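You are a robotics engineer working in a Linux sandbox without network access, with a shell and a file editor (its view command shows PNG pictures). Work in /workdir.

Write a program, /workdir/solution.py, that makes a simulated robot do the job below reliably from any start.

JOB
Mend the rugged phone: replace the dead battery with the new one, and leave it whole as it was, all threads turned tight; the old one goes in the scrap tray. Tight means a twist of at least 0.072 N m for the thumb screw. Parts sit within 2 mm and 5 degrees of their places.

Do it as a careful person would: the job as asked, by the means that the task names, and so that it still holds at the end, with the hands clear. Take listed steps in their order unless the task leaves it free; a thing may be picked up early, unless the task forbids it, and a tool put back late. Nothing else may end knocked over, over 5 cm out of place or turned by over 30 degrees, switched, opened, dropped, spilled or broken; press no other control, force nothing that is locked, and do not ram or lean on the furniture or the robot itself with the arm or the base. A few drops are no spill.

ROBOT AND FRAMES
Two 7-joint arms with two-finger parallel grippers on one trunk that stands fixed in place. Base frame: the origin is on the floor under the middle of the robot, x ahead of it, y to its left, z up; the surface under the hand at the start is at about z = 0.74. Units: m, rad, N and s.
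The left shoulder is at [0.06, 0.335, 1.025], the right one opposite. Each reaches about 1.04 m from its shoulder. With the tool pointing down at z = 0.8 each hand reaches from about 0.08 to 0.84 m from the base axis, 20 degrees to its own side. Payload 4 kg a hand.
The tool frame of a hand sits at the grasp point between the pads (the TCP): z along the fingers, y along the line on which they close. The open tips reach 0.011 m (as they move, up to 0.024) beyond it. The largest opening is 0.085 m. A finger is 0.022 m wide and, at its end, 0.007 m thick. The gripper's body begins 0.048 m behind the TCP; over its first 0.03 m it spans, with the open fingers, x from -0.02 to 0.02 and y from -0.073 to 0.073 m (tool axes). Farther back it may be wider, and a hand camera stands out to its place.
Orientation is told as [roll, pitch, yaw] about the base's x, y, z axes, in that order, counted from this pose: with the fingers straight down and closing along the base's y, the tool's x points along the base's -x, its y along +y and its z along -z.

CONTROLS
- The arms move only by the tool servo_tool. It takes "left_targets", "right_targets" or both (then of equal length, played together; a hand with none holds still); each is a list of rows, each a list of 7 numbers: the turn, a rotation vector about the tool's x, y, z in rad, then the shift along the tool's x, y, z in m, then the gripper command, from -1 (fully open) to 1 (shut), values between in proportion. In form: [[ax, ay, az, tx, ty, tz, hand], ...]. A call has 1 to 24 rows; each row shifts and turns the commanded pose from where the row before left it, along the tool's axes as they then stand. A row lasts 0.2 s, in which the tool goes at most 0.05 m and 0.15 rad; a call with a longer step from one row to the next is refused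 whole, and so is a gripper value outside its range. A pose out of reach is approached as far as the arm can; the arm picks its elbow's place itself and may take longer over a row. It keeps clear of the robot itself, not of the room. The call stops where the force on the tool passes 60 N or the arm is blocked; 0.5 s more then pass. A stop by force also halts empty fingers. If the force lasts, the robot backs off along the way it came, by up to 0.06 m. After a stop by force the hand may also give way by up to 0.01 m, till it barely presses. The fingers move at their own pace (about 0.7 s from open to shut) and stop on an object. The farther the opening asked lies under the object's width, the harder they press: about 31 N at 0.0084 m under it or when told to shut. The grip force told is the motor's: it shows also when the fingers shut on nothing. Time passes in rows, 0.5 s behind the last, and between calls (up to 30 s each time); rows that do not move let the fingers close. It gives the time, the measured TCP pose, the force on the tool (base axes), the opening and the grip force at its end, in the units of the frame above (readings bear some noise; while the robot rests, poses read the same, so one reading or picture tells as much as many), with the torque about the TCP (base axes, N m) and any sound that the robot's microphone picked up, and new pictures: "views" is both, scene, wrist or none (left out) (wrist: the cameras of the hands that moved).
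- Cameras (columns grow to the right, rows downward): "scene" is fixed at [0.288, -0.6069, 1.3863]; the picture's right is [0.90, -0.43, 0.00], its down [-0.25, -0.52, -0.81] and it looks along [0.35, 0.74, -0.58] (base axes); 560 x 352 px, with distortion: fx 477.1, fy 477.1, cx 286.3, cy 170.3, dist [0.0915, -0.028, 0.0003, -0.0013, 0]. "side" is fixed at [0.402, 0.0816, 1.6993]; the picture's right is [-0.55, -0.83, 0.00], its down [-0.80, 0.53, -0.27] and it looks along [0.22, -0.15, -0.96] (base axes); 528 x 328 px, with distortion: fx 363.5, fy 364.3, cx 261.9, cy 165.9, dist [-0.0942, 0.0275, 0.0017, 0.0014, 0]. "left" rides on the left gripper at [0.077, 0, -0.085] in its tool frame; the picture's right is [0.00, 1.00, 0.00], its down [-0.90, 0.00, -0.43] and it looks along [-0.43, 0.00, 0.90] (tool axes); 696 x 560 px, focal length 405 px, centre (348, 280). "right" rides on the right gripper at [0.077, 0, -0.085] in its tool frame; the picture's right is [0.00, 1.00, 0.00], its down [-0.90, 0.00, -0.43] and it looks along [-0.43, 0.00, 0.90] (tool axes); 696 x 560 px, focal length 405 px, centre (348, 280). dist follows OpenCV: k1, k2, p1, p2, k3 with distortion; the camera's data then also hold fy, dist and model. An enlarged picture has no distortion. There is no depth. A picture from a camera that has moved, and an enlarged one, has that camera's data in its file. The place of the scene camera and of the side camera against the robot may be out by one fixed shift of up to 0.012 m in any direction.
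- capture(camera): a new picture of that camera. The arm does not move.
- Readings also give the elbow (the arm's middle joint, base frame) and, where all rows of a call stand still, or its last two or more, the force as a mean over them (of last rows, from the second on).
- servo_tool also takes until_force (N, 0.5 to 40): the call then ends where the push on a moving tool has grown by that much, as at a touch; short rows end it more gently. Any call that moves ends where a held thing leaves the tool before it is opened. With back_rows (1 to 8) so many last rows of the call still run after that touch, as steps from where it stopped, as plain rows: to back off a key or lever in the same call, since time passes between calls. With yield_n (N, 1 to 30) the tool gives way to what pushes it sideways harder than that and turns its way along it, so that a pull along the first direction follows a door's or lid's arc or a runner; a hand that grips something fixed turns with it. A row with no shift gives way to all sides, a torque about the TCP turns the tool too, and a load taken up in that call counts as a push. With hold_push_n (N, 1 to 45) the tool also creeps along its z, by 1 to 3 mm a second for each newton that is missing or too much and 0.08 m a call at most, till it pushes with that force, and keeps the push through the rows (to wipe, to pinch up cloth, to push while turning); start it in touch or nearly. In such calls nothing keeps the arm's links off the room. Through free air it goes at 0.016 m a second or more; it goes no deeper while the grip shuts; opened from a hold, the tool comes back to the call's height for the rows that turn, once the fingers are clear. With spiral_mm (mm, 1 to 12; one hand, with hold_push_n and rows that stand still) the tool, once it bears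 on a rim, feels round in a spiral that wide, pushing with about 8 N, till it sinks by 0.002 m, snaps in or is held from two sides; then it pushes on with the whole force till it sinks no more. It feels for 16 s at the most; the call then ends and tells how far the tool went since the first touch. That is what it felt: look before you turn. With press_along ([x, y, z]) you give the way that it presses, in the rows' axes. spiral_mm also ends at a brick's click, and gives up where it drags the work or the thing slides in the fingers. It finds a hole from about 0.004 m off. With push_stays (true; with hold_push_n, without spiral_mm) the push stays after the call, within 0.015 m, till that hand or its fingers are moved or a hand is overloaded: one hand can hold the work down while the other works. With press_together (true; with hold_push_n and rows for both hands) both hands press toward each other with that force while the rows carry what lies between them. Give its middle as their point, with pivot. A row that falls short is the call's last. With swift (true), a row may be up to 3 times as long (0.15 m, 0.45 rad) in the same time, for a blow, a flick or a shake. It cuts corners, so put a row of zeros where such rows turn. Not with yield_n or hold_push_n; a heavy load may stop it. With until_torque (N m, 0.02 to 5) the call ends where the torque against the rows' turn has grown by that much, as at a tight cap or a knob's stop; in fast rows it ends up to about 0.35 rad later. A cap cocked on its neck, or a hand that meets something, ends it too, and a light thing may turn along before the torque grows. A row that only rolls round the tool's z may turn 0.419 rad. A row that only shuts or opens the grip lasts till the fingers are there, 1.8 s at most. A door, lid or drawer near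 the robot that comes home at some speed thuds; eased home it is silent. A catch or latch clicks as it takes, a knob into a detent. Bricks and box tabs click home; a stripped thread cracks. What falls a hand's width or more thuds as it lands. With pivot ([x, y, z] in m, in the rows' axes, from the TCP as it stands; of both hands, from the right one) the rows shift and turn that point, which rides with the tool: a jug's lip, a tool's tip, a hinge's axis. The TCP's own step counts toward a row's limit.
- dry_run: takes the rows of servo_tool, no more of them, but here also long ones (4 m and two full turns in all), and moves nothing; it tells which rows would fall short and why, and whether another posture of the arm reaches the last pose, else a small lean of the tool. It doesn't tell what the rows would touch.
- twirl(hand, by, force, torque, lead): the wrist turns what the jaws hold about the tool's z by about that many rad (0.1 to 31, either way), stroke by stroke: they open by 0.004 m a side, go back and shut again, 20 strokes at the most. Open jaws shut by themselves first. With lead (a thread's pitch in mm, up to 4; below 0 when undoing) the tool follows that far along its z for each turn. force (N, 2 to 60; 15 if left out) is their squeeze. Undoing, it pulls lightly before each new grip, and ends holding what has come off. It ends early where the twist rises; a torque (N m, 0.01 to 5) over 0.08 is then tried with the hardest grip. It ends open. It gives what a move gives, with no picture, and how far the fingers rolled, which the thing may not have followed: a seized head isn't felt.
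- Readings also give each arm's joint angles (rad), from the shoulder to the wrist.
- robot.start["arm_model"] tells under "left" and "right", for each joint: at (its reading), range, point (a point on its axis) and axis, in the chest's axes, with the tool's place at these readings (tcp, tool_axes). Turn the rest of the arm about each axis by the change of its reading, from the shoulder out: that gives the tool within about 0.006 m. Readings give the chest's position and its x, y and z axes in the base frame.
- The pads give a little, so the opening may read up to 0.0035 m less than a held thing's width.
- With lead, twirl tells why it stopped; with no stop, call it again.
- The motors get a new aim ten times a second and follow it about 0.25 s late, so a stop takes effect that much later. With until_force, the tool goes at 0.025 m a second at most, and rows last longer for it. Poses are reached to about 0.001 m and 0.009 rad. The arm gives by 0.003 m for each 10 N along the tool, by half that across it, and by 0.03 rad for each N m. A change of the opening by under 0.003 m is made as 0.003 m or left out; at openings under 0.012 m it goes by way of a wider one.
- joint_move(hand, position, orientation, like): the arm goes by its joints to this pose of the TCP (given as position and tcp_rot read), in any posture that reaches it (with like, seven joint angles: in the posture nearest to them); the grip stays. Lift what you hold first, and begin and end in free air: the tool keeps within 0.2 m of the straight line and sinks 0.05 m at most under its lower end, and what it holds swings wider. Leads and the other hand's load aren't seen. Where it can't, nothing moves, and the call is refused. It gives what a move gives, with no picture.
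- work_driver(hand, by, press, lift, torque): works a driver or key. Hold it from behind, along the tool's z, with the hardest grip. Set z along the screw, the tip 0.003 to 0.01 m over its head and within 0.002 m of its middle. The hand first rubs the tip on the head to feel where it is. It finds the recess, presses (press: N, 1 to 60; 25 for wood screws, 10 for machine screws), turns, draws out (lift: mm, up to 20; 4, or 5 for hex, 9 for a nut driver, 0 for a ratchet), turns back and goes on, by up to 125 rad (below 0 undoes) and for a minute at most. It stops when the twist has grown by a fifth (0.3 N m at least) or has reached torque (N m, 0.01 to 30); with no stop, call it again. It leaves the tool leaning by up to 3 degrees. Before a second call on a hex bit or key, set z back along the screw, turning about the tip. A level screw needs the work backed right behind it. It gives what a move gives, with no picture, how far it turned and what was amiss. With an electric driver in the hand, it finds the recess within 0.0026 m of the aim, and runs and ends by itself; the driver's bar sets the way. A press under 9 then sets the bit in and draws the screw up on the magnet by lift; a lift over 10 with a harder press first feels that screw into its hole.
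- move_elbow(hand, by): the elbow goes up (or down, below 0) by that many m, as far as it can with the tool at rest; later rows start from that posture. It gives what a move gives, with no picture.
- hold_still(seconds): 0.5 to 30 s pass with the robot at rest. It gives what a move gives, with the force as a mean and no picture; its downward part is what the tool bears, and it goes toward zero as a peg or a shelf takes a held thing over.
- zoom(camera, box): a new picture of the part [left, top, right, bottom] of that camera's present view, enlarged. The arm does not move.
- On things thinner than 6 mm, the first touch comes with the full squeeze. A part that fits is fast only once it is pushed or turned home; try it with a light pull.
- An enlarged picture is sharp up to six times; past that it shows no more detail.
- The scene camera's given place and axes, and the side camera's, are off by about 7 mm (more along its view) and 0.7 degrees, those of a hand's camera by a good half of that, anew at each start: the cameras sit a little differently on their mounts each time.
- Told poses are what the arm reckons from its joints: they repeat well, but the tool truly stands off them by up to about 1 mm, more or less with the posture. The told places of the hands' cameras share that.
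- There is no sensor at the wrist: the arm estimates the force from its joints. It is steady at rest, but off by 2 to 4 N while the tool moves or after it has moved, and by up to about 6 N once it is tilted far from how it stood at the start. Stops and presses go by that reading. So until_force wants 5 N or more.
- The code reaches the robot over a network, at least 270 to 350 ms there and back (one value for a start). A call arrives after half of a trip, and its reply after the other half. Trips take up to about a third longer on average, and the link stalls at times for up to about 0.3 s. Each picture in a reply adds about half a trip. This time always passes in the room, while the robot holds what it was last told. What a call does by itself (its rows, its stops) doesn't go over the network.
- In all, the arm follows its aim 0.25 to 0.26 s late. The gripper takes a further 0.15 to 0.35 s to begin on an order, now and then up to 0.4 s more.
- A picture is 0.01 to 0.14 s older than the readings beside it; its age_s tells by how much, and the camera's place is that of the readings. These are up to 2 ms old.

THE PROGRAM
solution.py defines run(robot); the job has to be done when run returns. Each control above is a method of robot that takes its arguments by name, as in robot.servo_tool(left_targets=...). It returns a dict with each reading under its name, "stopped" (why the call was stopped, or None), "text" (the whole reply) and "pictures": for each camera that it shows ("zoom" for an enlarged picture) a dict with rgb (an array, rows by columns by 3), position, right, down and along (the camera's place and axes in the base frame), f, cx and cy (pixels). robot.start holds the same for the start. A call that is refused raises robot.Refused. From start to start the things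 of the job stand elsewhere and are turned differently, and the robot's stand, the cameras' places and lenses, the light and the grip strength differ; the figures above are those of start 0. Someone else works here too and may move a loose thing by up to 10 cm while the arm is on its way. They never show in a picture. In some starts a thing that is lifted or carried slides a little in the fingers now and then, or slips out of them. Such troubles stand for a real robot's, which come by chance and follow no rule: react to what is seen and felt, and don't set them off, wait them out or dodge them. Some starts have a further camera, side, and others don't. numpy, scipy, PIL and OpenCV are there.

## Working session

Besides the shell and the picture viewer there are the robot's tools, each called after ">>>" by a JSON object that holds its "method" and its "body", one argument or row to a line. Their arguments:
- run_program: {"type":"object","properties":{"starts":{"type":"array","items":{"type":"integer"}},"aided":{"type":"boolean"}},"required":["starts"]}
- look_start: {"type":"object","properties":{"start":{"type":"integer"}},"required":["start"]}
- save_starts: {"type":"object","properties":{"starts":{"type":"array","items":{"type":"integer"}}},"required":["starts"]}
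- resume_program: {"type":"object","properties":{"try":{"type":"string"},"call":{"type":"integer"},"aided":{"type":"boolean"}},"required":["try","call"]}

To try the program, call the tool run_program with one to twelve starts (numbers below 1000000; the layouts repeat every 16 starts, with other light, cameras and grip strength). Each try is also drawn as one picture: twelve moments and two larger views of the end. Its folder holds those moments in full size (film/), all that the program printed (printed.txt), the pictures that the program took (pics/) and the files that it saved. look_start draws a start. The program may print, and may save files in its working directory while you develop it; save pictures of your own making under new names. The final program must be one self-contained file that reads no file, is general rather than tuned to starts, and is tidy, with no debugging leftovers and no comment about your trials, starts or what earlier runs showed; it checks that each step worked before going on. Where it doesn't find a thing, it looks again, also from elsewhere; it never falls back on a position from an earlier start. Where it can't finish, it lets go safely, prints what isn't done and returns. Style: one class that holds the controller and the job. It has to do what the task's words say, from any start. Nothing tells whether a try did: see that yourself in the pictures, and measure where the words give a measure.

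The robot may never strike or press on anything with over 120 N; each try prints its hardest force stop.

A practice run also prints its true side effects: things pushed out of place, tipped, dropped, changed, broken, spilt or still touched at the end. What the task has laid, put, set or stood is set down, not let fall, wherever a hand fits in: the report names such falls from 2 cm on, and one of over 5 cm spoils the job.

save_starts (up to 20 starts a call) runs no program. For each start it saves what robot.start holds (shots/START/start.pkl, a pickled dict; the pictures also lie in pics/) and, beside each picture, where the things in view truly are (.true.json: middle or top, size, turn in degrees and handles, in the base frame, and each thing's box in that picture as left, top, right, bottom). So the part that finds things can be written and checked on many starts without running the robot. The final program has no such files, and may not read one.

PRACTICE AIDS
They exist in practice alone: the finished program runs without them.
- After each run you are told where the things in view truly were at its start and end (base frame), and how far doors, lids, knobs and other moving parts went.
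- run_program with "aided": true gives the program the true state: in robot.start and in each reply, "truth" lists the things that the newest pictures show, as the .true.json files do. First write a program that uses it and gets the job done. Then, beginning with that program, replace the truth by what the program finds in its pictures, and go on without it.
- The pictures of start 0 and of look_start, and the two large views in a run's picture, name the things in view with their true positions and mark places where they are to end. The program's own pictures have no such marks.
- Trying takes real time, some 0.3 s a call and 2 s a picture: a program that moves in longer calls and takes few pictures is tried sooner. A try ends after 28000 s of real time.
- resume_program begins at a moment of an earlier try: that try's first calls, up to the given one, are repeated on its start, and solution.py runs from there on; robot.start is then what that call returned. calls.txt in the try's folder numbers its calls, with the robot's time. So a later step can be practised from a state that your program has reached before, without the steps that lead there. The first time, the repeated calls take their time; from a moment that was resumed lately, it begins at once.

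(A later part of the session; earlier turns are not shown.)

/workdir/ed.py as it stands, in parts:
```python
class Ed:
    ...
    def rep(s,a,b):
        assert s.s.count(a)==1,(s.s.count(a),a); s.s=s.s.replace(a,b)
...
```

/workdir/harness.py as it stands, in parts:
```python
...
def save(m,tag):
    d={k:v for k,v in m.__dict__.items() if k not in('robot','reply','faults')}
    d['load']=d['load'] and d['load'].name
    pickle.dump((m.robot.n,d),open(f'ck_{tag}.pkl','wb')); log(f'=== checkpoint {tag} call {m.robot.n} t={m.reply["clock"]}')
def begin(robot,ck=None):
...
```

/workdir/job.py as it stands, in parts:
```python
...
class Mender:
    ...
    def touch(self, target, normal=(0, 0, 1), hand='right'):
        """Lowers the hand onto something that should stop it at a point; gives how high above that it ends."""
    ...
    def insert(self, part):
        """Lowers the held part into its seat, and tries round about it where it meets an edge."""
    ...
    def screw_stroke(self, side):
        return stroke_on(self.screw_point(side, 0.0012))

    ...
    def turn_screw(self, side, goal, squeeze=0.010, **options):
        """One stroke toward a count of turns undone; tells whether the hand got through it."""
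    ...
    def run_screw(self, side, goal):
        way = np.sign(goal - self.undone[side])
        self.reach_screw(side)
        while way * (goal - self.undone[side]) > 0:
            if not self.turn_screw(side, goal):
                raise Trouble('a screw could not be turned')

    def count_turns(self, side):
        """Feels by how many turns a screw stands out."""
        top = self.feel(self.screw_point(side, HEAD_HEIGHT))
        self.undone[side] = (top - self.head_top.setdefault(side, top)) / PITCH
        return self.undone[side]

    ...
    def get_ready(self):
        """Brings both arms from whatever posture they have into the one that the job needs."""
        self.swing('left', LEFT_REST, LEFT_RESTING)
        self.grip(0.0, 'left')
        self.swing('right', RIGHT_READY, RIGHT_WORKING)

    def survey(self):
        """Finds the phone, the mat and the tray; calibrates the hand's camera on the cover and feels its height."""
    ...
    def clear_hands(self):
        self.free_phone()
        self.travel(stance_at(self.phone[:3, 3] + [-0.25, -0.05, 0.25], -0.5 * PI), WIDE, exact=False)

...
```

```bash
cd /workdir; sed -n 760,1175p job.py
```

```text
            grasp = pose @ frame(yaw=yaw - heading(pose)) @ frame(aside)
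            slope, drop = grasp[2, 1], pose[2, 3] - grasp[2, 3]
            pose = frame(*pose[:2, 3], pose[2, 3] - drop - abs(slope) * width / 2, heading(pose))
            width *= np.sqrt(1 - slope ** 2)
        grasp = frame(yaw=yaw - heading(pose)) @ frame(aside)
        if flat or seated:
            leans = [within_reach([*place[:2, 3], rim + 0.02], yaw)[4] for place in (pose, self.seat_of(part))]
            lean = max(leans, key=abs)
        else:
            leans = [lean for lean in np.arange(-0.6, 0.61, 0.02)
                     if stretch(stance_of(pose @ grasp @ frame(pitch=lean), yaw) + up(0.03)) <= REACH]
            if not leans:
                return False
            lean = min(leans, key=abs)
        grasp = grasp @ frame(pitch=lean)
        top, normal = stance_of(pose @ grasp, yaw), pose[:3, 2]
        if top[2] < rim and self.straddles_tray(top, opening):
            return False
        ready = top + up(0.007 - tip_rise(opening, lean), normal)
        above = max(0.0, rim + 0.006 - pose[2, 3] - 0.007) + (0.0 if flat else 0.02)
        self.travel(ready + up(above), opening)
        if above < 0.002 or self.move(ready, step=0.005, until_force=8) or self.stance['right'][2] < ready[2] + 0.002:
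            gap = self.touch(top[:3] - (part.size[2] + tip_rise(opening, lean)) * normal, normal)
            on_ground = pose[2, 3] - part.size[2] + gap < rim + MAT_Z + 0.0012
            if flat and on_ground and abs(gap) < 0.005:
                sight = placed(frame(yaw=self.grasp_yaw(pose, part.turn)), CAMERA[:3, 2])
                pose[:3, 3] += sight * gap / sight[2]
                top, gap = stance_of(pose @ grasp, yaw), 0.0
            depth = min(part.depth if flat or seated else part.size[2], part.size[2] - gap - 0.0007)
            if depth > 0.0025:
                self.move(top + up(-depth - tip_rise(width, lean), normal), step=0.002)
                if -0.003 < self.grip(width - 0.009) - width < 0.002:
                    self.lift(part, pose, grasp)
                    return True
                self.grip(opening)
        self.rise(0.012)
        return False

    def lift(self, part, pose, grasp):
        """Notes how a gripped part sits in the hand, lifts it clear and, if it lay tilted, holds it level."""
        x, _, z = placed(np.linalg.inv(self.hand_pose()), pose[:3, 3])
        self.load, self.held = part, np.linalg.inv(grasp)
        self.held[:3, 3] = x, 0, z
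        self.held[0, 3] += self.load_offset() or 0.0
        in_bay = self.on_phone(pose) and pose[2, 3] < self.phone[2, 3] - 0.002
        if part is COVER and np.linalg.norm((pose - self.seat_of(part))[:2, 3]) < 0.003:
            return self.ease_off()
        if tilt(pose) > 0.12 and self.on_phone(pose):
            uphill = np.array([0, 0, 1]) - pose[2, 2] * pose[:3, 2]
            self.move(self.stance['right'] + up(0.003, uphill / np.linalg.norm(uphill)), step=0.002)
        if (part.name in BATTERIES and in_bay and not self.ease_out(pose)) or not self.pull():
            self.release()
            raise Trouble(f'the {part.name} did not come along')
        if tilt(pose) > LEVEL:
            self.rise(max(0.0, -self.headroom(self.stance['right'])), 0.01)
            self.move(stance_at(self.stance['right'][:3], self.stance['right'][3], stance_of(grasp, 0)[4]))

    def pull(self):
        """Pulls a gripped part upward; tells whether it came free. If it drags the phone along, it goes back."""
        start, height = self.stance['right'], self.hand_pose()[2, 3]
        for asked in (0.008, 0.016, 0.024):
            through = self.move(start + up(asked), step=0.002)
            risen = self.hand_pose()[2, 3] - height
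            if through and risen > asked - 0.004:
                return True
            if not through or risen > 0.003:
                break
        self.move(start, step=0.002)
        return False

    def ease_off(self):
        """Raises the gripped cover a little; if the phone comes along, sets it back and frees the screws anew."""
        swell = self.phone_swell()
        self.rise(0.012, 0.002)
        if self.phone_swell() > swell + 0.0008:
            self.rise(-0.012, 0.002)
            self.release()
            for side in self.undone:
                self.undone[side] = FREE_TURNS
                self.run_screw(side, FREE_TURNS - 0.3)
                self.run_screw(side, FREE_TURNS + 0.5)
            raise Trouble('a screw still held the cover')

    def ease_out(self, pose):
        """Raises a gripped battery past the lip of the bay; tells whether it got there and the phone stayed down."""
        across, spacing, start = self.phone[:3, 1], self.hole_spacing(), self.hand_pose()[2, 3]
        askew = nearest_angle(heading(pose) - heading(self.phone), 0, PI)
        middle = self.stance['right'] - np.r_[across * ((pose - self.phone)[:3, 3] @ across), askew, 0, 0]
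        for aside in (0, 0.0008, -0.0008, 0.0016, -0.0016):
            stance = middle + np.r_[aside * across, 0, 0, 0]
            self.move(stance, stance + up(0.005), step=0.002)
            if self.hand_pose()[2, 3] > start + 0.003 and self.hole_spacing() < spacing + 0.001:
                return True
            self.move(stance, step=0.002)
        return False

    def drag(self, part):
        """Wipes across a part to draw it along: on the phone toward its seat, else toward a free place."""
        pose = self.find(part)
        way = ((self.seat_of(part)[:3, 3] if self.on_phone(pose) else self.spots[0]) - pose[:3, 3]) * [1, 1, 0]
        way *= min(part.size[:2]) / 3 / (np.linalg.norm(way) + 1e-9)
        stance = within_reach(pose[:3, 3] - way, self.grasp_yaw(pose, part.turn))
        self.travel(stance + up(0.012), 0.0)
        self.touch(stance[:3])
        here = self.stance['right']
        self.bear_down([here] * 4 + line(here, here + np.r_[2 * way, 0, 0, 0], 0.002), 8)
        self.rise(0.018)
        self.follow('right')

    def shift(self, part):
        """Takes a part by whichever sides can be gripped, and lays it on a free place."""
        grips = [(turn, aside) for aside in (0, 0.008, -0.008) for turn in (part.turn, part.turn + PI / 2)]
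        if part is COVER:
            grips = [(part.turn, aside, upright) for aside in (0, 0.05, -0.05) for upright in (False, True)]
        if not any(self.take(part, self.find(part), *grip) for grip in grips):
            self.drag(part)
            raise Trouble(f'the {part.name} could not be gripped')
        self.put_down()

    def fetch(self, part):
        """Takes a part by its proper sides; one that lies badly is first moved to a free place."""
        for _ in range(4):
            self.choose_spots(part)
            pose = self.find(part)
            if tilt(pose) < LEVEL and self.take(part, pose, part.turn):
                return
            if np.linalg.norm((self.find(part) - pose)[:2, 3]) < 0.003:
                self.shift(part)
        raise Trouble(f'the {part.name} could not be gripped')

    def stance_for(self, pose):
        """The stance that brings the held part to a pose."""
        return stance_of(pose @ np.linalg.inv(self.held), -PI + 0.4)

    def carry_over(self, stance):
        self.travel(stance + up(-self.headroom(stance)))

    def lose_load(self):
        part, self.load = self.load, None
        self.places[part.name] = frame(*self.hand_pose()[:2, 3], np.nan)
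        raise Trouble(f'the {part.name} slipped out of the fingers')

    def release(self):
        if self.load:
            self.places[self.load.name], self.load = self.hand_pose() @ self.held, None
        self.grip(min(WIDE, self.reply['right_width'] + 0.008))
        self.rise(0.012)

    def put_down(self):
        """Sets the held part down on the first of the chosen places that proves to be free."""
        part = self.load
        for point in self.spots:
            top = point[2] + part.size[2]
            stance = self.stance_for(frame(*point[:2], top, heading(self.phone)))
            period = PI if self.on_phone(self.hand_pose()) else 2 * PI
            stance[3] = nearest_angle(stance[3], self.stance['right'][3], period)
            self.carry_over(stance)
            self.move(stance + up(0.014))
            if self.touch(stance[:3]) < 0.0055:
                self.release()
                self.places[part.name][2, 3] = min(top, self.places[part.name][2, 3])
                return
        self.release()

    def insert(self, part):
        """Lowers the held part into its seat, and tries round about it where it meets an edge."""
        self.carry_over(self.stance_for(self.seat_of(part)))
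        for number, offset in enumerate(SEARCH):
            stance = self.stance_for(self.seat_of(part) @ frame(*offset))
            self.move(stance + up(part.entry + 0.002), step=0.004)
            self.trim(0.6)
            if number % 3 == 0:
                slid = self.load_offset()
                if slid is None or abs(slid) > 0.0005:
                    raise Trouble(f'the {part.name} has slid in the fingers')
            if self.touch(stance[:3]) < 0.0022 + 0.0001 * number:
                if part.name in CLIPS:
                    self.push()
                if part.name not in CLIPS or self.snapped or self.hand_pose()[2, 3] < stance[2] + 0.0007:
                    return
            self.trim(0.3)
        raise Trouble(f'the {part.name} did not go into its place')

    def stand_aside(self):
        if self.on_phone(self.hand_pose()):
            self.travel(stance_at(self.phone[:3, 3] + [-0.02, -0.17, 0.05], self.stance['right'][3]))

    def hold_phone(self, clip):
        """The left hand holds the phone down next to a clip, leaning out of the right hand's way."""
        self.free_phone()
        self.stand_aside()
        yaw, lean = heading(self.phone) + 2.25, PI / 3
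        point = placed(self.phone, [clip.seat[0] - 0.035, 0.031, 0])
        on_rim = stance_at(point - 0.011 * frame(yaw=yaw, pitch=lean)[:3, 0], yaw, lean)
        self.swing('left', on_rim + up(0.08), LEFT_HOLDING)
        if not self.move(on_rim + up(0.012), hand='left') or abs(self.touch(on_rim[:3], hand='left')) > 0.007:
            raise Trouble('the left hand did not find the rim of the phone')
        self.bear_down([self.stance['left']] * 5, 36, 'left', push_stays=True)
        if self.reply['left_wrist_force'][2] < 15:
            raise Trouble('the left hand does not press on the phone')

    def free_phone(self):
        """Takes the left hand back to its place of rest."""
        if np.linalg.norm(self.stance['left'][:3] - LEFT_REST[:3]) > 0.05:
            self.stand_aside()
            self.rise(max(0.0, self.phone[2, 3] + 0.1 - self.stance['left'][2]), 0.02, 'left')
            self.swing('left', LEFT_REST, LEFT_RESTING)

    # ------------------------------------------------------------------------ the screws

    def screw_point(self, side, height):
        """A point on a screw's axis, at a height above the underside of its head."""
        risen = PITCH * np.clip(self.undone[side], 0, FREE_TURNS)
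        return placed(self.seat_of(COVER), [side * SCREW_X, 0, risen + height])

    def screw_stroke(self, side):
        return stroke_on(self.screw_point(side, 0.0012))

    def reach_screw(self, side):
        stances = self.screw_stroke(side)
        middle = stances[len(stances) // 2]
        self.travel(middle + up(0.014), 0.028)
        if not self.move(middle, step=0.004, until_force=8) and self.stance['right'][2] > middle[2] + 0.002:
            raise Trouble('the fingers met something beside a screw')

    def turn_screw(self, side, goal, squeeze=0.010, **options):
        """One stroke toward a count of turns undone; tells whether the hand got through it."""
        angle = 2 * PI * (goal - self.undone[side])
        stances = self.screw_stroke(side)[::1 if angle > 0 else -1]
        while len(stances) > 2 and abs(stances[-1][3] - stances[1][3]) > abs(angle):
            stances.pop(0)
        start, here = stances[0][3], self.stance['right'][3]
        back = sorted((stance for stance in self.screw_stroke(side) if min(here, start) < stance[3] < max(here, start)),
                      key=lambda stance: abs(stance[3] - here))
        back = back[::2 if stances[0][4] else 1] + [stances[0]] * 2
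        self.play([(stance, 0.028) for stance in back] + [(stances[0], squeeze)], swift=True)
        if abs(self.reply['right_width'] - HEAD) > 0.003:
            raise Trouble('the fingers missed a screw')
        push = 0.001 if angle < 0 and self.undone[side] > FREE_TURNS - 1.5 else 0.0     # starts the thread
        through = self.play([(stance + up(PITCH * (stance[3] - start) / (2 * PI) - push), squeeze)
                             for stance in stances[not push:]], **options)
        self.undone[side] += (self.stance['right'][3] - start) / (2 * PI)
        self.grip(0.028)
        return through

    def run_screw(self, side, goal):
        way = np.sign(goal - self.undone[side])
        self.reach_screw(side)
        while way * (goal - self.undone[side]) > 0:
            if not self.turn_screw(side, goal):
                raise Trouble('a screw could not be turned')

    def count_turns(self, side):
        """Feels by how many turns a screw stands out."""
        top = self.feel(self.screw_point(side, HEAD_HEIGHT))
        self.undone[side] = (top - self.head_top.setdefault(side, top)) / PITCH
        return self.undone[side]

    def undo_screw(self, side):
        """Undoes a screw until it stands loose in the cover."""
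        self.count_turns(side)
        for doubt in (1, 2):
            self.run_screw(side, FREE_TURNS + 0.3)
            if self.count_turns(side) > FREE_TURNS - doubt:
                return
        raise Trouble('a screw has not come free')

    def tighten_screw(self, side):
        """Runs a screw down, turns on until the pads slip on its head, and feels for the twist."""
        if not -2 < self.count_turns(side) < 8:
            raise Trouble('a screw does not stand in the cover')
        if self.undone[side] > 0.7:
            self.run_screw(side, -0.2)
            if self.count_turns(side) > 1.8:
                raise Trouble('a screw has not gone down')
        self.run_screw(side, min(self.undone[side], 0) - 0.8)
        if all(self.turn_screw(side, self.undone[side] - 0.15, squeeze, until_torque=TIGHT)
               for squeeze in (0.009, 0.008, 0.008, 0.007)):
            raise Trouble('a screw does not get tight')

    # ------------------------------------------------------------------------ the steps

    def get_ready(self):
        """Brings both arms from whatever posture they have into the one that the job needs."""
        self.swing('left', LEFT_REST, LEFT_RESTING)
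        self.grip(0.0, 'left')
        self.swing('right', RIGHT_READY, RIGHT_WORKING)

    def survey(self):
        """Finds the phone, the mat and the tray; calibrates the hand's camera on the cover and feels its height."""
        for view, point in self.sweep(self.phone[:3, 3], NOMINAL_RIM):
            cover = recognise(view, COVER, frame(*point + [0, 0, COVER.seat[1]]), 0.2)[1]
            if cover is not None:
                break
        else:
            raise Trouble('the phone was not found')
        self.gains = self.gains * white_balance(view.rgb)
        mat = spot(view, MAT, cover[:3, 3], 0.3, NOMINAL_RIM + MAT_Z)[0][1]
        views, poses = [], []
        for dx, dy, yaw, height in SURVEY:
            view = self.look(cover[:3, 3] + [dx, dy, 0], yaw, height)
            seen = recognise(view, COVER, cover, 0.02)[1]
            if seen is not None:
                views.append(view)
                poses.append(fit(view, STRIPES, seen, FREE)[0])
        if len(views) < len(SURVEY) - 2:
            raise Trouble('the cover was not seen clearly')
        top = self.feel(np.mean(poses, 0)[:3, 3], doubt=0.012)
        fix, cover, error = calibrate(views, poses, top)
        if error > 5:
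            raise Trouble('the views of the cover do not agree')
        self.camera_fix = self.camera_fix + fix
        self.phone = cover @ frame(z=-COVER.seat[1])
        mat[2, 3] = self.phone[2, 3] + MAT_Z
        self.places = {part.name: self.seat_of(part) for part in (COVER, BRACKET, CONNECTOR, DEAD_BATTERY)}
        self.places[MAT.name], self.places[NEW_BATTERY.name] = mat, frame(*mat[:2, 3], np.nan)
        self.find_tray()

    def remove(self, part):
        """Takes a part off the phone and lays it flat on a free place."""
        pose = self.place_of(part)
        if self.on_phone(pose) or tilt(pose) > LEVEL:
            self.choose_spots(part)
            if part.name in CLIPS and self.in_seat(part, pose):
                self.hold_phone(part)
            self.shift(part)
            if self.on_phone(self.find(part)):
                raise Trouble(f'the {part.name} still lies on the phone')

    def scrap_battery(self):
        """Sets the dead battery down in the scrap tray."""
        self.free_phone()
        if self.in_seat(DEAD_BATTERY, self.places[DEAD_BATTERY.name]):
            self.find_tray()
            self.measure_phone(DEAD_BATTERY.turn)
        elif self.scrapped():
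            return
        self.fetch(DEAD_BATTERY)
        tray = self.places[TRAY.name]
        point = [*tray[:2, 3], self.phone[2, 3] + 0.019]
        square = within_reach(point, nearest_angle(heading(tray), self.stance['right'][3], PI / 2))
        stance = square if abs(square[4]) < 0.1 else within_reach(point, bearing(point) - PI)
        self.carry_over(stance)
        stance[2] += MAT_Z - CARRY - self.headroom(stance)      # its lowest corner on the tray's floor
        self.move(stance + up(0.02))
        if self.touch(stance[:3]) > 0.012:
            raise Trouble('the dead battery met something above the floor of the tray')
        self.release()
        if not self.scrapped():
            raise Trouble('the dead battery is not in the tray')

    def install(self, part):
        """Puts a part in its place in the phone, and presses a clip till it snaps."""
        if not self.on_phone(self.place_of(part)):
            self.measure_phone(part.turn)
        elif part.name in CLIPS and self.in_seat(part, self.places[part.name]):
            self.hold_phone(part)
        self.fetch(part)
        self.snapped = False
        self.insert(part)
        self.release()
        self.free_phone()
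        if part.name in CLIPS and not self.snapped:
            self.feel(self.seat_of(part)[:3, 3], part.turn, push=True)
            if not self.snapped:
                raise Trouble(f'the {part.name} has not snapped home')
        pose = self.find(part)
        if not self.in_seat(part, pose, 0.0035 if self.snapped else 0.002):
            raise Trouble(f'the {part.name} does not sit in its place')
        if part is COVER:
            self.phone = frame(*pose[:2, 3], self.phone[2, 3], heading(pose))

    def clear_hands(self):
        self.free_phone()
        self.travel(stance_at(self.phone[:3, 3] + [-0.25, -0.05, 0.25], -0.5 * PI), WIDE, exact=False)

    def attempt(self, step, *arguments):
        """Does a step; after trouble it lets go safely and tries again. Tells whether it is done."""
        for _ in range(8):
            try:
                step(*arguments)
                return True
            except self.faults as trouble:
                print(f'Trouble: {trouble}.')
                self.let_go()
        return False

    def let_go(self):
        """Frees the right hand: what it holds is set down first."""
        for action in (self.put_down, self.release) if self.load else (self.release,):
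            try:
                self.follow('right')
                return action()
            except self.faults as trouble:
                print(f'Trouble: {trouble}.')

    def steps(self):
        screws = {'far': 1, 'near': -1}
        return [('get the arms ready', self.get_ready), ('find the phone', self.survey),
                *[(f'undo the {name} screw', self.undo_screw, side) for name, side in screws.items()],
                *[(f'take off the {part.name}', self.remove, part) for part in (COVER, BRACKET, CONNECTOR)],
                ('scrap the dead battery', self.scrap_battery),
                *[(f'put in the {part.name}', self.install, part) for part in (NEW_BATTERY, CONNECTOR, BRACKET, COVER)],
                *[(f'tighten the {name} screw', self.tighten_screw, side) for name, side in screws.items()]]

    def work(self):
        steps = self.steps()
        while steps and self.attempt(*steps[0][1:]):
            steps.pop(0)
        self.attempt(self.clear_hands)
        print('Not done: ' + ', '.join(step[0] for step in steps) + '.' if steps else 'The phone is mended.')


def run(robot):
    Mender(robot).work()
```

```bash
cd /workdir; cat harness.py; cat stub.py; cat ed.py; ls runs | tail -40
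```

```text
import numpy as np, pickle, json, functools, time, traceback, sys
import job
from job import *
np.set_printoptions(precision=4,suppress=True,linewidth=200)
LOG=[]
def log(*a):
    with open('log.txt','a') as f: f.write(' '.join(str(x) for x in a)+'\n')
def sp(T): return None if T is None else f'({T[0,3]:.4f},{T[1,3]:.4f},{T[2,3]:.4f})y{np.degrees(heading(T)):.1f}t{np.degrees(tilt(T)):.1f}'
def show(x):
    if isinstance(x,Part): return x.name
    if isinstance(x,View): return 'view'
    if isinstance(x,np.ndarray) and x.shape==(4,4): return sp(x)
    if isinstance(x,np.ndarray) and x.ndim>1: return f'arr{x.shape}'
    if isinstance(x,(float,np.floating)): return f'{x:.4f}'
    if isinstance(x,(list,tuple)): return '['+', '.join(show(i) for i in x[:4])+(' ..%d'%len(x) if len(x)>4 else '')+']'
    return str(x)
class Wrap:
    def __init__(s,robot,n=0): s.r=robot; s.start=robot.start; s.Refused=robot.Refused; s.n=n; s.m=None; s.tr=None
    def __getattr__(s,name):
        def f(**k):
            r=getattr(s.r,name)(**k); s.n+=1
            if r.get('truth'): s.tr=r['truth']
            if name in('capture','zoom'): log(f'      [{s.n}] {name}'); return r
            h='left' if 'left_targets' in k or k.get('hand')=='left' else 'right'
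            extra=[l[:130] for l in r['text'].split('\n') if not l.startswith(('left_','right_','chest','clock','stopped','right joints','left joints','stops so far'))]
            rows=k.get(h+'_targets',[]); o={a:b for a,b in k.items() if 'targets' not in a and a not in('swift','press_along')}
            e=(np.array(r[h+'_position'])-s.m.aim[h][:3,3])*1e3
            log(f"      [{s.n}] {h[0]}{len(rows)} {o or ''} t={r['clock']} p={r[h+'_position']} e={e.round(1)} r={r[h+'_tcp_rot']} F={r[h+'_wrist_force']} Tz={r[h+'_ft_torque'][2]} w={r[h+'_width']} g={r[h+'_gripper_force']}",('elb=%s j7=%s'%(r['left_elbow'],r['left_joint angles'][6]) if h=='left' else ''),(r['stopped'] or '').replace('the force on the tool changed by as much as was asked','FORCE').replace('stopped in ','').replace('; the commanded pose is now the measured pose','')[:160],extra or '')
            return r
        return f
def trace(obj,name,method=True):
    f=getattr(obj,name)
    @functools.wraps(f)
    def g(*a,**k):
        args=', '.join(show(x) for x in (a[1:] if method else a))[:70]
        if method and name not in('see_load','touch'): log(f'  >{name}({args})')
        t=time.process_time()
        r=f(*a,**k)
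        if r is not None or not method: log(f'    {name}({args}) = {show(r)}'+('' if method else f' cpu{time.process_time()-t:.1f}'))
        return r
    setattr(obj,name,g)
SKIP={'leads','hand_pose','phone_is_held','follow','play','move','travel','rise','grip','picture','look','sweep','grasp_yaw','seat_of','in_seat','on_phone','stance_for','carry_over','viewpoint','holding_path','screw_stroke','stand_aside','steps','work','trim','attempt','place_of','screw_point','headroom'}
def instrument():
    for n,f in list(vars(Mender).items()):
        if callable(f) and not n.startswith('_') and n not in SKIP: trace(Mender,n)
    for n in('recognise','sightings','calibrate','free_spots'): trace(job,n,False)
def save(m,tag):
    d={k:v for k,v in m.__dict__.items() if k not in('robot','reply','faults')}
    d['load']=d['load'] and d['load'].name
    pickle.dump((m.robot.n,d),open(f'ck_{tag}.pkl','wb')); log(f'=== checkpoint {tag} call {m.robot.n} t={m.reply["clock"]}')
def begin(robot,ck=None):
    instrument(); w=Wrap(robot)
    m=Mender(w); w.m=m
    if ck:
        w.n,d=pickle.load(open(ck,'rb')); m.__dict__.update(d)
        dev=np.linalg.norm(robot.start['right_position']-m.aim['right'][:3,3]); log('resume deviation',dev)
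        if dev>0.003: print('DIVERGED',dev)
        m.follow('right')
        m.load={p.name:p for p in(COVER,BRACKET,CONNECTOR,NEW_BATTERY,DEAD_BATTERY)}.get(d['load'])
    return m
def truth(m,*names):
    for t in m.robot.tr or []:
        if any(n in t['name'] for n in names): log('    TRUTH',*[v for k,v in t.items() if k not in('box','size')])

def full(robot,ck=None,first=0,last=99):
    m=begin(robot,ck)
    import builtins
    job.print=lambda *a:(builtins.print(m.reply['clock'],*a),log('!!!',*a))
    steps=m.steps()
    for i,st in enumerate(steps):
        if i<first or i>last: continue
        log('#### STEP',i,st[0],m.reply['clock'])
        if not m.attempt(*st[1:]): print('FAILED',st[0]); break
        save(m,str(i))
    else: print('ALL DONE')
    m.attempt(m.clear_hands)
    return m
import sys; sys.path.insert(0,'/workdir')
import harness
def run(robot): harness.full(robot)
class Ed:
    def __init__(s,f='/workdir/job.py'): s.f=f; s.s=open(f).read()
    def rep(s,a,b):
        assert s.s.count(a)==1,(s.s.count(a),a); s.s=s.s.replace(a,b)
    def between(s,a,b,new):
        i=s.s.index(a); j=s.s.index(b,i) if b else len(s.s); s.s=s.s[:i]+new+s.s[j:]
    def save(s): compile(s.s,s.f,'exec'); open(s.f,'w').write(s.s)
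083_start9
084_start220
084_start221
084_start222
084_start223
084_start224
084_start225
084_start226
084_start227
084_start228
084_start229
084_start230
084_start231
085_start0
086_start232
086_start233
086_start234
086_start235
086_start236
086_start237
086_start238
086_start239
086_start240
086_start241
086_start242
086_start243
087_start233
088_start1000
088_start1001
088_start1002
088_start1003
088_start1004
088_start1005
088_start1008
088_start1010
088_start244
088_start245
088_start246
088_start247
089_start1008
```

```bash
cd /workdir; ls runs/088_start1008 runs/089_start1008; tail -110 runs/088_start1008/calls.txt | cut -c1-220; cat runs/089_start1008/printed.txt | head -40
```

```text
runs/088_start1008:
calls.txt
film
film.png
pics
printed.txt
solution.py

runs/089_start1008:
calls.txt
film
film.png
pics
printed.txt
solution.py
314 743.3 s servo_tool
315 745.0 s servo_tool
316 745.3 s capture
317 747.5 s servo_tool
318 750.7 s servo_tool
319 752.2 s servo_tool
320 752.5 s capture
321 754.5 s servo_tool
322 756.7 s servo_tool
323 758.5 s servo_tool
324 759.9 s servo_tool
325 761.7 s servo_tool
326 763.8 s servo_tool
327 764.1 s capture
328 766.2 s servo_tool
329 768.2 s servo_tool
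330 769.8 s servo_tool
331 772.2 s servo_tool
332 774.0 s servo_tool
333 776.9 s servo_tool
334 780.9 s servo_tool
335 782.7 s servo_tool
336 786.8 s servo_tool
337 791.0 s servo_tool
338 792.8 s servo_tool
339 797.5 s servo_tool
340 801.5 s servo_tool
341 802.9 s servo_tool
342 807.3 s servo_tool
343 811.4 s servo_tool
344 813.2 s servo_tool
345 818.2 s servo_tool
346 822.2 s servo_tool
347 823.7 s servo_tool
348 827.8 s servo_tool
349 831.6 s servo_tool
350 833.1 s servo_tool
351 838.0 s servo_tool
352 841.8 s servo_tool
353 843.7 s servo_tool
354 848.6 s servo_tool
355 852.4 s servo_tool
356 853.7 s servo_tool
357 858.4 s servo_tool
358 862.2 s servo_tool
359 863.7 s servo_tool
360 868.6 s servo_tool
361 872.4 s servo_tool
362 873.8 s servo_tool
363 878.5 s servo_tool
364 882.4 s servo_tool
365 883.8 s servo_tool
366 888.0 s servo_tool
367 891.9 s servo_tool
368 893.3 s servo_tool
369 897.5 s servo_tool
370 901.3 s servo_tool
371 903.2 s servo_tool
372 907.4 s servo_tool
373 911.2 s servo_tool
374 913.0 s servo_tool
375 917.4 s servo_tool
376 920.8 s servo_tool
377 923.3 s servo_tool
378 926.0 s servo_tool
379 928.2 s servo_tool
380 929.8 s servo_tool
381 932.1 s servo_tool
382 933.9 s servo_tool
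383 936.9 s servo_tool
384 941.5 s servo_tool
385 943.1 s servo_tool
386 947.4 s servo_tool
387 951.4 s servo_tool
388 953.0 s servo_tool
389 956.0 s servo_tool
390 957.8 s servo_tool
391 959.6 s servo_tool
392 962.4 s servo_tool
393 963.5 s servo_tool
394 964.9 s servo_tool
395 967.3 s servo_tool
396 969.6 s servo_tool
397 971.2 s servo_tool
398 973.7 s servo_tool
399 975.6 s servo_tool
400 980.2 s servo_tool
401 985.8 s servo_tool
402 987.3 s servo_tool
403 993.9 s servo_tool
404 999.5 s servo_tool
405 1000.9 s servo_tool
406 1008.0 s servo_tool
407 1013.8 s servo_tool
408 1015.2 s servo_tool
409 1019.0 s servo_tool
410 1021.9 s servo_tool
411 1024.2 s servo_tool
412 1027.5 s servo_tool
413 1029.7 s servo_tool
414 1031.3 s servo_tool
415 1033.6 s servo_tool
416 1035.4 s servo_tool
417 1040.1 s servo_tool
418 1045.4 s servo_tool
419 1046.8 s servo_tool
420 1049.6 s servo_tool
421 1051.4 s servo_tool
422 1052.6 s servo_tool
423 1057.4 s servo_tool
before [('back ', [0.669, -0.019, 0.769], -91.0, 0, [[0.764, 0.775]]), ('thumb', [0.61, -0.019, 0.776], -9.0, 0, [[0.767, 0.785]]), ('thumb', [0.728, -0.02, 0.775], -23.0, 0, [[0.766, 0.784]]), ('rugge', [0.678, -0.02, 0.762], -90.0, 0, [[0.752, 0.771]])]
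  0.072 ['fingers rolled: 1.501', 'strokes: 2'] [('back ', [0.669, -0.019, 0.769], -91.0, 0, [[0.764, 0.775]]), ('thumb', [0.61, -0.019, 0.775], -96.0, 0, [[0.766, 0.784]]), ('thumb', [0.728, -0.02, 0.775], -23.0, 0, [[0.766, 0.784]]), ('rugge', [0.678, -0.02, 0.762], -90.0, 0, [[0.752, 0.771]])]
  0.09 ['fingers rolled: 1.501', 'strokes: 2'] [('back ', [0.669, -0.019, 0.769], -91.0, 0, [[0.764, 0.775]]), ('thumb', [0.61, -0.019, 0.775], 178.0, 0, [[0.766, 0.784]]), ('thumb', [0.728, -0.02, 0.775], -23.0, 0, [[0.766, 0.784]]), ('rugge', [0.678, -0.02, 0.762], -91.0, 0, [[0.752, 0.771]])]
  0.16 ['fingers rolled: 1.501', 'strokes: 2'] [('back ', [0.669, -0.019, 0.769], -91.0, 0, [[0.764, 0.775]]), ('thumb', [0.61, -0.019, 0.775], 92.0, 0, [[0.766, 0.784]]), ('thumb', [0.728, -0.02, 0.775], -23.0, 0, [[0.766, 0.784]]), ('rugge', [0.678, -0.02, 0.762], -91.0, 0, [[0.752, 0.771]])]
```

```bash
cd /workdir; sed -n '/#### STEP 12/,$p' runs/083_start4/log.txt | cut -c1-260 | head -130
```

```text
#### STEP 12 tighten the far screw 802.8
  >tighten_screw(1)
  >count_turns(1)
  >feel([ 0.7786 -0.0691  0.7878])
      [334] r5  t=805.4 p=[0.7794, -0.0699, 0.82] e=[ 0.1  0.3 -0.5] r=[-0.002, 0.199, 3.138] F=[0.5, -0.4, -0.6] Tz=-0.04 w=0.0 g=26.2   
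      [335] r9 {'until_force': 6} t=808.0 p=[0.7799, -0.0702, 0.8131] e=[ 0.6 -0.1  8.6] r=[-0.003, 0.199, 3.138] F=[0.7, -0.5, 1.5] Tz=0.1 w=0.0 g=25.9  row 9 (right hand): FORCE; the commanded pose now lies on the row's line, as far along as the tool got 
    touch([ 0.7866 -0.0691  0.79  ]) = -0.0004
      [336] r4  t=809.8 p=[0.7797, -0.0706, 0.8234] e=[ 0.7 -0.4  0.3] r=[-0.003, 0.201, 3.138] F=[-0.3, -0.1, -0.3] Tz=-0.07 w=0.0 g=26.2   
    feel([ 0.7786 -0.0691  0.7878]) = 0.7874
    count_turns(1) = 4.8708
  >run_screw(1, -0.2000)
  >reach_screw(1)
      [337] r7  t=812.4 p=[0.7738, -0.0719, 0.8205] e=[ 0.3 -0.7  0.2] r=[0.004, 0.449, -2.751] F=[1.6, -0.5, -0.5] Tz=0.11 w=0.0281 g=0.0   
      [338] r5 {'until_force': 8} t=814.2 p=[0.7736, -0.0709, 0.8061] e=[ 0.   0.3 -0.2] r=[0.004, 0.449, -2.751] F=[2.3, 0.1, -0.1] Tz=0.07 w=0.0281 g=0.1   
  >turn_screw(1, -0.2000)
      [339] r6  t=817.0 p=[0.7776, -0.0745, 0.8064] e=[-0.1  0.   0.1] r=[-0.002, 0.452, -1.721] F=[1.1, 0.3, 0.0] Tz=0.29 w=0.0156 g=22.6   
      [340] r15  t=820.9 p=[0.7739, -0.0662, 0.8055] e=[-0.2 -0.4  0.4] r=[0.002, 0.454, 2.498] F=[-1.7, -2.5, 2.7] Tz=-0.05 w=0.0156 g=23.0   
      [341] r1  t=822.5 p=[0.7743, -0.0655, 0.8048] e=[ 0.1  0.3 -0.2] r=[0.002, 0.454, 2.498] F=[0.2, -1.4, -0.2] Tz=-0.02 w=0.0281 g=0.1   
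    turn_screw(1, -0.2000) = True
  >turn_screw(1, -0.2000)
      [342] r10  t=826.6 p=[0.7776, -0.0748, 0.8065] e=[-0.2 -0.2  0.4] r=[-0.003, 0.449, -1.723] F=[-1.7, -1.3, 2.6] Tz=-0.01 w=0.0156 g=22.9   
      [343] r15  t=830.5 p=[0.7741, -0.0658, 0.8057] e=[-0.1  0.1  0.9] r=[0.005, 0.45, 2.506] F=[-1.9, -1.9, 2.3] Tz=-0.12 w=0.0151 g=22.9   
      [344] r1  t=832.4 p=[0.7741, -0.0658, 0.8057] e=[-0.1  0.1  0.9] r=[0.003, 0.45, 2.506] F=[1.1, -0.3, -0.7] Tz=-0.08 w=0.0281 g=0.1   
    turn_screw(1, -0.2000) = True
  >turn_screw(1, -0.2000)
      [345] r10  t=837.3 p=[0.7777, -0.0742, 0.8051] e=[ 0.   0.4 -0.8] r=[-0.002, 0.454, -1.721] F=[-1.6, 0.4, -0.2] Tz=0.27 w=0.0151 g=23.7   
      [346] r15  t=841.1 p=[0.7742, -0.0663, 0.8045] e=[ 0.1 -0.4 -0.1] r=[0.002, 0.447, 2.497] F=[1.4, -2.2, -0.9] Tz=-0.18 w=0.0151 g=22.7   
      [347] r1  t=842.6 p=[0.7743, -0.0658, 0.8046] e=[ 0.2  0.1 -0. ] r=[0.002, 0.447, 2.499] F=[0.4, 0.0, -0.2] Tz=-0.14 w=0.0281 g=0.0   
    turn_screw(1, -0.2000) = True
  >turn_screw(1, -0.2000)
      [348] r10  t=847.2 p=[0.7773, -0.0748, 0.8048] e=[-0.5 -0.2 -0.9] r=[0.002, 0.45, -1.723] F=[0.0, -1.2, 0.7] Tz=0.1 w=0.0151 g=22.5   
      [349] r15  t=851.2 p=[0.7736, -0.0661, 0.8044] e=[-0.6 -0.2  0. ] r=[0.003, 0.448, 2.494] F=[0.1, -1.1, -0.4] Tz=-0.2 w=0.0151 g=22.5   
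      [350] r1  t=852.8 p=[0.7747, -0.066, 0.8049] e=[ 0.5 -0.1  0.5] r=[-0.002, 0.448, 2.5] F=[-0.2, -1.0, -1.2] Tz=-0.07 w=0.0281 g=0.2   
    turn_screw(1, -0.2000) = True
  >turn_screw(1, -0.2000)
      [351] r10  t=857.3 p=[0.7775, -0.0736, 0.8049] e=[-0.2  1.  -0.4] r=[0.002, 0.452, -1.723] F=[-0.7, 1.7, -0.1] Tz=0.05 w=0.0151 g=22.3   
      [352] r15  t=861.1 p=[0.7741, -0.0658, 0.8041] e=[-0.   0.1 -0. ] r=[0.003, 0.452, 2.497] F=[0.7, -2.6, 0.4] Tz=-0.14 w=0.0151 g=23.0   
      [353] r1  t=862.6 p=[0.7741, -0.0659, 0.8041] e=[-0. -0. -0.] r=[0.003, 0.452, 2.499] F=[0.6, -1.3, 0.1] Tz=-0.12 w=0.0281 g=0.0   
    turn_screw(1, -0.2000) = True
  >turn_screw(1, -0.2000)
      [354] r10  t=867.0 p=[0.7774, -0.0741, 0.8045] e=[-0.4  0.5 -0.6] r=[-0.002, 0.447, -1.725] F=[0.0, 1.4, -0.1] Tz=0.27 w=0.0151 g=22.9   
      [355] r14  t=870.7 p=[0.7735, -0.0662, 0.8052] e=[-0.6 -0.4  0.3] r=[-0.002, 0.449, 2.494] F=[-4.1, -0.8, -0.3] Tz=-0.23 w=0.0151 g=22.0   
      [356] r1  t=873.0 p=[0.7737, -0.0662, 0.8055] e=[-0.4 -0.4  0.6] r=[-0.004, 0.449, 2.491] F=[0.1, -1.4, -0.1] Tz=-0.12 w=0.0281 g=0.1   
    turn_screw(1, -0.2000) = True
  >turn_screw(1, -0.2000)
      [357] r10  t=877.6 p=[0.7776, -0.0745, 0.805] e=[-0.2  0.1  0.1] r=[-0.002, 0.449, -1.724] F=[-0.2, 0.8, -0.1] Tz=0.14 w=0.0151 g=22.4   
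      [358] r14  t=881.3 p=[0.7738, -0.0652, 0.804] e=[-0.3  0.6 -0.7] r=[0.0, 0.452, 2.499] F=[0.8, 0.5, -1.0] Tz=-0.2 w=0.0151 g=22.4   
      [359] r1  t=882.8 p=[0.7741, -0.0654, 0.8044] e=[-0.   0.4 -0.3] r=[0.0, 0.45, 2.499] F=[1.1, -0.3, -0.3] Tz=-0.24 w=0.0281 g=0.0   
    turn_screw(1, -0.2000) = True
  >turn_screw(1, -0.2000)
      [360] r10  t=887.6 p=[0.7775, -0.0739, 0.8039] e=[-0.3  0.7 -0.8] r=[-0.002, 0.447, -1.725] F=[-1.0, 2.1, -0.4] Tz=0.24 w=0.0151 g=22.4   
      [361] r14  t=891.3 p=[0.7737, -0.0661, 0.8047] e=[-0.5 -0.2  0.2] r=[0.002, 0.448, 2.494] F=[-2.5, -1.0, -1.2] Tz=-0.11 w=0.0151 g=22.6   
      [362] r1  t=893.6 p=[0.7738, -0.0662, 0.8049] e=[-0.4 -0.3  0.4] r=[0.0, 0.448, 2.494] F=[2.0, 0.0, -1.2] Tz=-0.08 w=0.0281 g=0.0   
    turn_screw(1, -0.2000) = True
  >turn_screw(1, -0.2000)
      [363] r10  t=897.9 p=[0.7779, -0.0744, 0.804] e=[ 0.1  0.2 -0.5] r=[-0.002, 0.45, -1.726] F=[0.8, 0.7, -0.1] Tz=0.16 w=0.0151 g=22.3   
      [364] r14  t=901.7 p=[0.7744, -0.0658, 0.8036] e=[ 0.3  0.1 -0.6] r=[0.0, 0.447, 2.499] F=[1.1, -1.1, -0.6] Tz=-0.3 w=0.0151 g=22.8   
      [365] r1  t=903.2 p=[0.7744, -0.0657, 0.8049] e=[0.3 0.2 0.7] r=[0.0, 0.449, 2.501] F=[0.1, -0.5, -0.9] Tz=-0.21 w=0.0281 g=0.0   
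    turn_screw(1, -0.2000) = True
  >turn_screw(1, -0.2000)
      [366] r10  t=908.0 p=[0.7776, -0.0745, 0.804] e=[-0.1  0.1 -0.3] r=[0.003, 0.452, -1.723] F=[-1.6, 2.1, -0.7] Tz=0.15 w=0.0151 g=23.4   
      [367] r14  t=911.7 p=[0.7739, -0.0659, 0.804] e=[-0.2 -0.1  0. ] r=[0.005, 0.445, 2.499] F=[-2.6, -1.6, -0.7] Tz=-0.05 w=0.0151 g=23.8   
      [368] r1  t=913.2 p=[0.7747, -0.0652, 0.8042] e=[0.6 0.6 0.2] r=[-0.004, 0.454, 2.494] F=[-0.2, -0.9, -0.7] Tz=0.08 w=0.0281 g=0.1   
    turn_screw(1, -0.2000) = True
  >turn_screw(1, -0.2000)
      [369] r10  t=918.1 p=[0.7775, -0.0744, 0.8048] e=[-0.3  0.2  0.7] r=[-0.002, 0.452, -1.728] F=[-1.8, 0.5, 1.0] Tz=0.06 w=0.0151 g=23.0   
      [370] r14  t=921.8 p=[0.7738, -0.0661, 0.8041] e=[-0.4 -0.2  0.3] r=[0.002, 0.452, 2.496] F=[-1.4, -1.4, 1.0] Tz=-0.11 w=0.0151 g=22.3   
      [371] r1  t=923.2 p=[0.7744, -0.0653, 0.8038] e=[ 0.2  0.6 -0. ] r=[0.0, 0.452, 2.496] F=[1.1, -0.2, -1.0] Tz=-0.15 w=0.0281 g=0.1   
    turn_screw(1, -0.2000) = True
  >turn_screw(1, -0.2000)
      [372] r10  t=927.5 p=[0.7778, -0.0746, 0.8038] e=[ 0. -0.  0.] r=[-0.002, 0.454, -1.726] F=[0.9, 0.9, -0.4] Tz=0.11 w=0.0151 g=23.0   
      [373] r14  t=931.3 p=[0.7741, -0.0662, 0.8032] e=[-0.  -0.4 -0.4] r=[0.0, 0.449, 2.501] F=[-1.7, -3.0, 0.1] Tz=-0.03 w=0.0151 g=22.5   
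      [374] r1  t=932.8 p=[0.7742, -0.0657, 0.8035] e=[ 0.1  0.1 -0.1] r=[0.0, 0.449, 2.501] F=[0.2, -1.3, 0.2] Tz=-0.09 w=0.0281 g=0.1   
    turn_screw(1, -0.2000) = True
  >turn_screw(1, -0.2000)
      [375] r10  t=937.2 p=[0.7776, -0.074, 0.8037] e=[-0.1  0.6  0.2] r=[-0.002, 0.452, -1.728] F=[-0.4, 2.5, -0.3] Tz=-0.03 w=0.0151 g=22.8   
      [376] r14  t=940.9 p=[0.7742, -0.0658, 0.8026] e=[ 0.1  0.1 -0.8] r=[0.002, 0.45, 2.496] F=[-0.2, -1.0, -0.9] Tz=-0.15 w=0.0151 g=23.0   
      [377] r1  t=942.4 p=[0.7742, -0.0659, 0.803] e=[ 0.1  0.  -0.4] r=[0.004, 0.452, 2.496] F=[-0.1, -0.6, -0.5] Tz=-0.13 w=0.0281 g=0.0   
    turn_screw(1, -0.2000) = True
  >turn_screw(1, -0.2000)
      [378] r10  t=946.7 p=[0.7774, -0.0744, 0.8039] e=[-0.3  0.1  0.6] r=[0.004, 0.452, -1.724] F=[1.5, 0.4, 1.8] Tz=0.24 w=0.0151 g=23.1   
      [379] r14  t=950.4 p=[0.7741, -0.0661, 0.8032] e=[-0.1 -0.3  0.1] r=[0.004, 0.447, 2.498] F=[-0.9, -1.9, -1.3] Tz=0.0 w=0.0151 g=23.8   
      [380] r1  t=951.9 p=[0.7744, -0.0651, 0.8031] e=[ 0.2  0.7 -0. ] r=[0.004, 0.449, 2.498] F=[0.8, -0.5, -0.9] Tz=-0.12 w=0.0281 g=0.0   
    turn_screw(1, -0.2000) = True
  >turn_screw(1, -0.2000)
      [381] r10  t=956.9 p=[0.7777, -0.0739, 0.8025] e=[-0.   0.7 -0.6] r=[-0.005, 0.447, -1.729] F=[-1.7, 2.4, -0.3] Tz=0.2 w=0.0151 g=23.3   
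      [382] r14  t=960.5 p=[0.7742, -0.0657, 0.8023] e=[ 0.   0.2 -0.5] r=[0.0, 0.447, 2.496] F=[0.9, -1.6, -0.4] Tz=-0.03 w=0.0151 g=23.3   
      [383] r1  t=962.0 p=[0.7743, -0.0655, 0.8032] e=[0.1 0.4 0.4] r=[-0.002, 0.447, 2.498] F=[-0.2, -0.8, 0.3] Tz=-0.04 w=0.0281 g=0.1   
    turn_screw(1, -0.2000) = True
  >turn_screw(1, -0.2000)
      [384] r6  t=965.0 p=[0.7738, -0.0709, 0.8035] e=[0.3 0.3 0.6] r=[-0.002, 0.452, -2.758] F=[2.0, 1.7, -0.8] Tz=0.05 w=0.0151 g=23.1   
      [385] r7  t=967.3 p=[0.774, -0.0662, 0.8032] e=[-0.1 -0.3  0.4] r=[0.003, 0.447, 2.496] F=[-0.9, -3.4, 0.9] Tz=-0.03 w=0.0151 g=23.3   
      [386] r1  t=968.7 p=[0.7741, -0.0657, 0.8032] e=[-0.   0.2  0.4] r=[0.002, 0.447, 2.498] F=[-0.7, -1.5, 0.3] Tz=0.02 w=0.0281 g=0.0   
    turn_screw(1, -0.2000) = True
  >count_turns(1)
  >feel([ 0.7786 -0.0691  0.7843])
      [387] r7  t=971.5 p=[0.7796, -0.0701, 0.8164] e=[-0.2 -0.2 -0.6] r=[-0.003, 0.199, 3.131] F=[0.8, 0.3, -0.2] Tz=-0.11 w=0.0 g=33.4   
      [388] r9 {'until_force': 6} t=974.1 p=[0.7799, -0.0699, 0.81] e=[0.2 0.1 9. ] r=[-0.003, 0.199, 3.129] F=[0.2, 0.3, 1.6] Tz=-0.03 w=0.0 g=32.7  row 8 (right hand): FORCE; the commanded pose now lies on the row's line, as far along as the tool got 
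    touch([ 0.7866 -0.0691  0.7865]) = 0.0000
      [389] r4  t=975.7 p=[0.7797, -0.07, 0.8199] e=[ 0.3  0.2 -0.1] r=[-0.003, 0.201, 3.129] F=[1.1, 0.0, -0.5] Tz=-0.09 w=0.0 g=32.6   
    feel([ 0.7786 -0.0691  0.7843]) = 0.7843
    count_turns(1) = 0.4422
  >run_screw(1, -0.8000)
  >reach_screw(1)
      [390] r7  t=978.4 p=[0.7739, -0.0703, 0.8171] e=[ 0.4  0.9 -0.1] r=[-0.002, 0.448, -2.756] F=[0.9, 0.5, -0.3] Tz=-0.05 w=0.0281 g=0.0   
      [391] r5 {'until_force': 8} t=980.2 p=[0.7741, -0.0718, 0.8028] e=[ 0.6 -0.6 -0.4] r=[-0.002, 0.448, -2.758] F=[1.3, 0.2, -0.4] Tz=0.03 w=0.0281 g=0.0   
  >turn_screw(1, -0.8000)
      [392] r6  t=984.1 p=[0.7776, -0.0747, 0.8024] e=[-0.2 -0.2 -0.8] r=[-0.005, 0.456, -1.73] F=[3.0, 0.2, -0.3] Tz=0.38 w=0.0151 g=22.6   
      [393] r14  t=987.8 p=[0.774, -0.0663, 0.8028] e=[-0.1 -0.5 -0.1] r=[-0.003, 0.447, 2.496] F=[0.5, -0.6, -0.8] Tz=-0.11 w=0.0156 g=23.4   
      [394] r1  t=989.2 p=[0.774, -0.0664, 0.803] e=[-0.1 -0.6  0.1] r=[-0.003, 0.447, 2.496] F=[0.8, -1.3, -0.8] Tz=-0.07 w=0.0281 g=0.1   
    turn_screw(1, -0.8000) = True
  >turn_screw(1, -0.8000)
      [395] r10  t=993.6 p=[0.7772, -0.0744, 0.8024] e=[-0.6  0.2 -0.5] r=[0.0, 0.454, -1.728] F=[-0.4, 1.6, -1.0] Tz=0.28 w=0.0156 g=21.9   
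      [396] r14  t=997.4 p=[0.7737, -0.0664, 0.8025] e=[-0.5 -0.5 -0.3] r=[-0.003, 0.452, 2.496] F=[-0.2, 0.5, -1.1] Tz=-0.23 w=0.0156 g=22.6   
      [397] r1  t=999.0 p=[0.7737, -0.0665, 0.8026] e=[-0.5 -0.6 -0.2] r=[-0.003, 0.452, 2.496] F=[0.2, -0.4, -0.9] Tz=-0.26 w=0.0283 g=0.1   
    turn_screw(1, -0.8000) = True
  >turn_screw(1, -0.8000)
      [398] r10  t=1003.4 p=[0.7771, -0.0746, 0.8032] e=[-0.6 -0.   0.3] r=[-0.002, 0.452, -1.728] F=[-1.7, 1.5, -0.8] Tz=0.0 w=0.0156 g=22.9   
      [399] r14  t=1007.0 p=[0.7736, -0.0659, 0.8024] e=[-0.5 -0.  -0.2] r=[0.0, 0.449, 2.497] F=[-0.5, 0.2, 0.2] Tz=0.04 w=0.0156 g=22.7   
      [400] r1  t=1008.6 p=[0.7736, -0.0659, 0.8024] e=[-0.5 -0.  -0.2] r=[0.0, 0.45, 2.497] F=[0.7, -0.4, 0.2] Tz=-0.01 w=0.0283 g=0.1   
    turn_screw(1, -0.8000) = True
  >turn_screw(1, -0.8000)
      [401] r9  t=1012.6 p=[0.7757, -0.0741, 0.8024] e=[-0.5  0.  -0.5] r=[-0.004, 0.45, -2.025] F=[1.7, 0.5, -0.9] Tz=0.06 w=0.0151 g=22.7   
      [402] r12  t=1015.9 p=[0.7734, -0.066, 0.8024] e=[-0.7 -0.1 -0.3] r=[-0.002, 0.447, 2.496] F=[-0.9, 0.7, -0.4] Tz=-0.02 w=0.0156 g=23.0   
      [403] r1  t=1017.4 p=[0.7734, -0.0661, 0.8025] e=[-0.7 -0.2 -0.2] r=[-0.002, 0.447, 2.496] F=[-0.5, 0.8, -0.2] Tz=-0.12 w=0.0283 g=0.0   
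    turn_screw(1, -0.8000) = True
  >turn_screw(1, -0.9712, 0.0090)
      [404] r6  t=1020.3 p=[0.7737, -0.0712, 0.8032] e=[ 0.2 -0.   0.3] r=[-0.004, 0.452, -2.759] F=[1.3, 1.2, -0.4] Tz=-0.03 w=0.0156 g=30.8   
      [405] r7 {'until_torque': 0.1} t=1021.9 p=[0.7736, -0.0694, 0.8032] e=[-0.5 -3.5  0.4] r=[-0.005, 0.452, -3.082] F=[1.2, 1.1, -1.8] Tz=-0.02 w=0.0151 g=31.6  row 4 (right hand): the torque grew by the amount asked; the commanded pose is now the measured 
      [406] r1  t=1023.4 p=[0.7736, -0.0694, 0.8032] e=[0. 0. 0.] r=[-0.005, 0.452, -3.08] F=[1.0, 0.3, -1.9] Tz=-0.01 w=0.0281 g=0.1   
```

```bash
cd /workdir; cat > /tmp/e.py <<'EOF'
from ed import Ed
e=Ed()
e.rep("""        self.touch(stance[:3] - [0, 0, doubt])
""","""        self.touch(stance[:3] - [0, 0, doubt + 0.003])      # aimed low, so that a second touch must bear it out
""")
e.save()
EOF
PYTHONPATH=/workdir python /tmp/e.py
cat > solution.py <<'EOF'
import sys; sys.path.insert(0,'/workdir')
import harness, numpy as np
from harness import *
def run(robot):
    m=harness.begin(robot)
    m.get_ready(); m.survey()
    for side in (1,-1):
        print('side',side,'lean',m.screw_stroke(side)[0][4],'counts',[round(m.count_turns(side),2) for _ in range(3)])
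        m.undone[side]=0
        m.run_screw(side,3.3)
        def test(T,sq=0.009,n=0.15):
            u=m.undone[side]
            th=m.turn_screw(side,u-n,sq,until_torque=T)
            return (T,'thru' if th else 'STOP',round(u-m.undone[side],3))
        print(' loose',[test(T) for T in (0.1,0.1,0.1,0.15,0.15,0.15,0.2,0.2,0.2,0.3,0.3)])
        print(' undone',m.undone[side])
        m.run_screw(side,-0.8)
        print(' tight',[test(T) for T in (0.1,0.1,0.15,0.15,0.15,0.2,0.2,0.2)])
        m.undone[side]=0
        print(' counts',[round(m.count_turns(side),2) for _ in range(2)])
    m.clear_hands()
EOF
```

```text
(no output)
```

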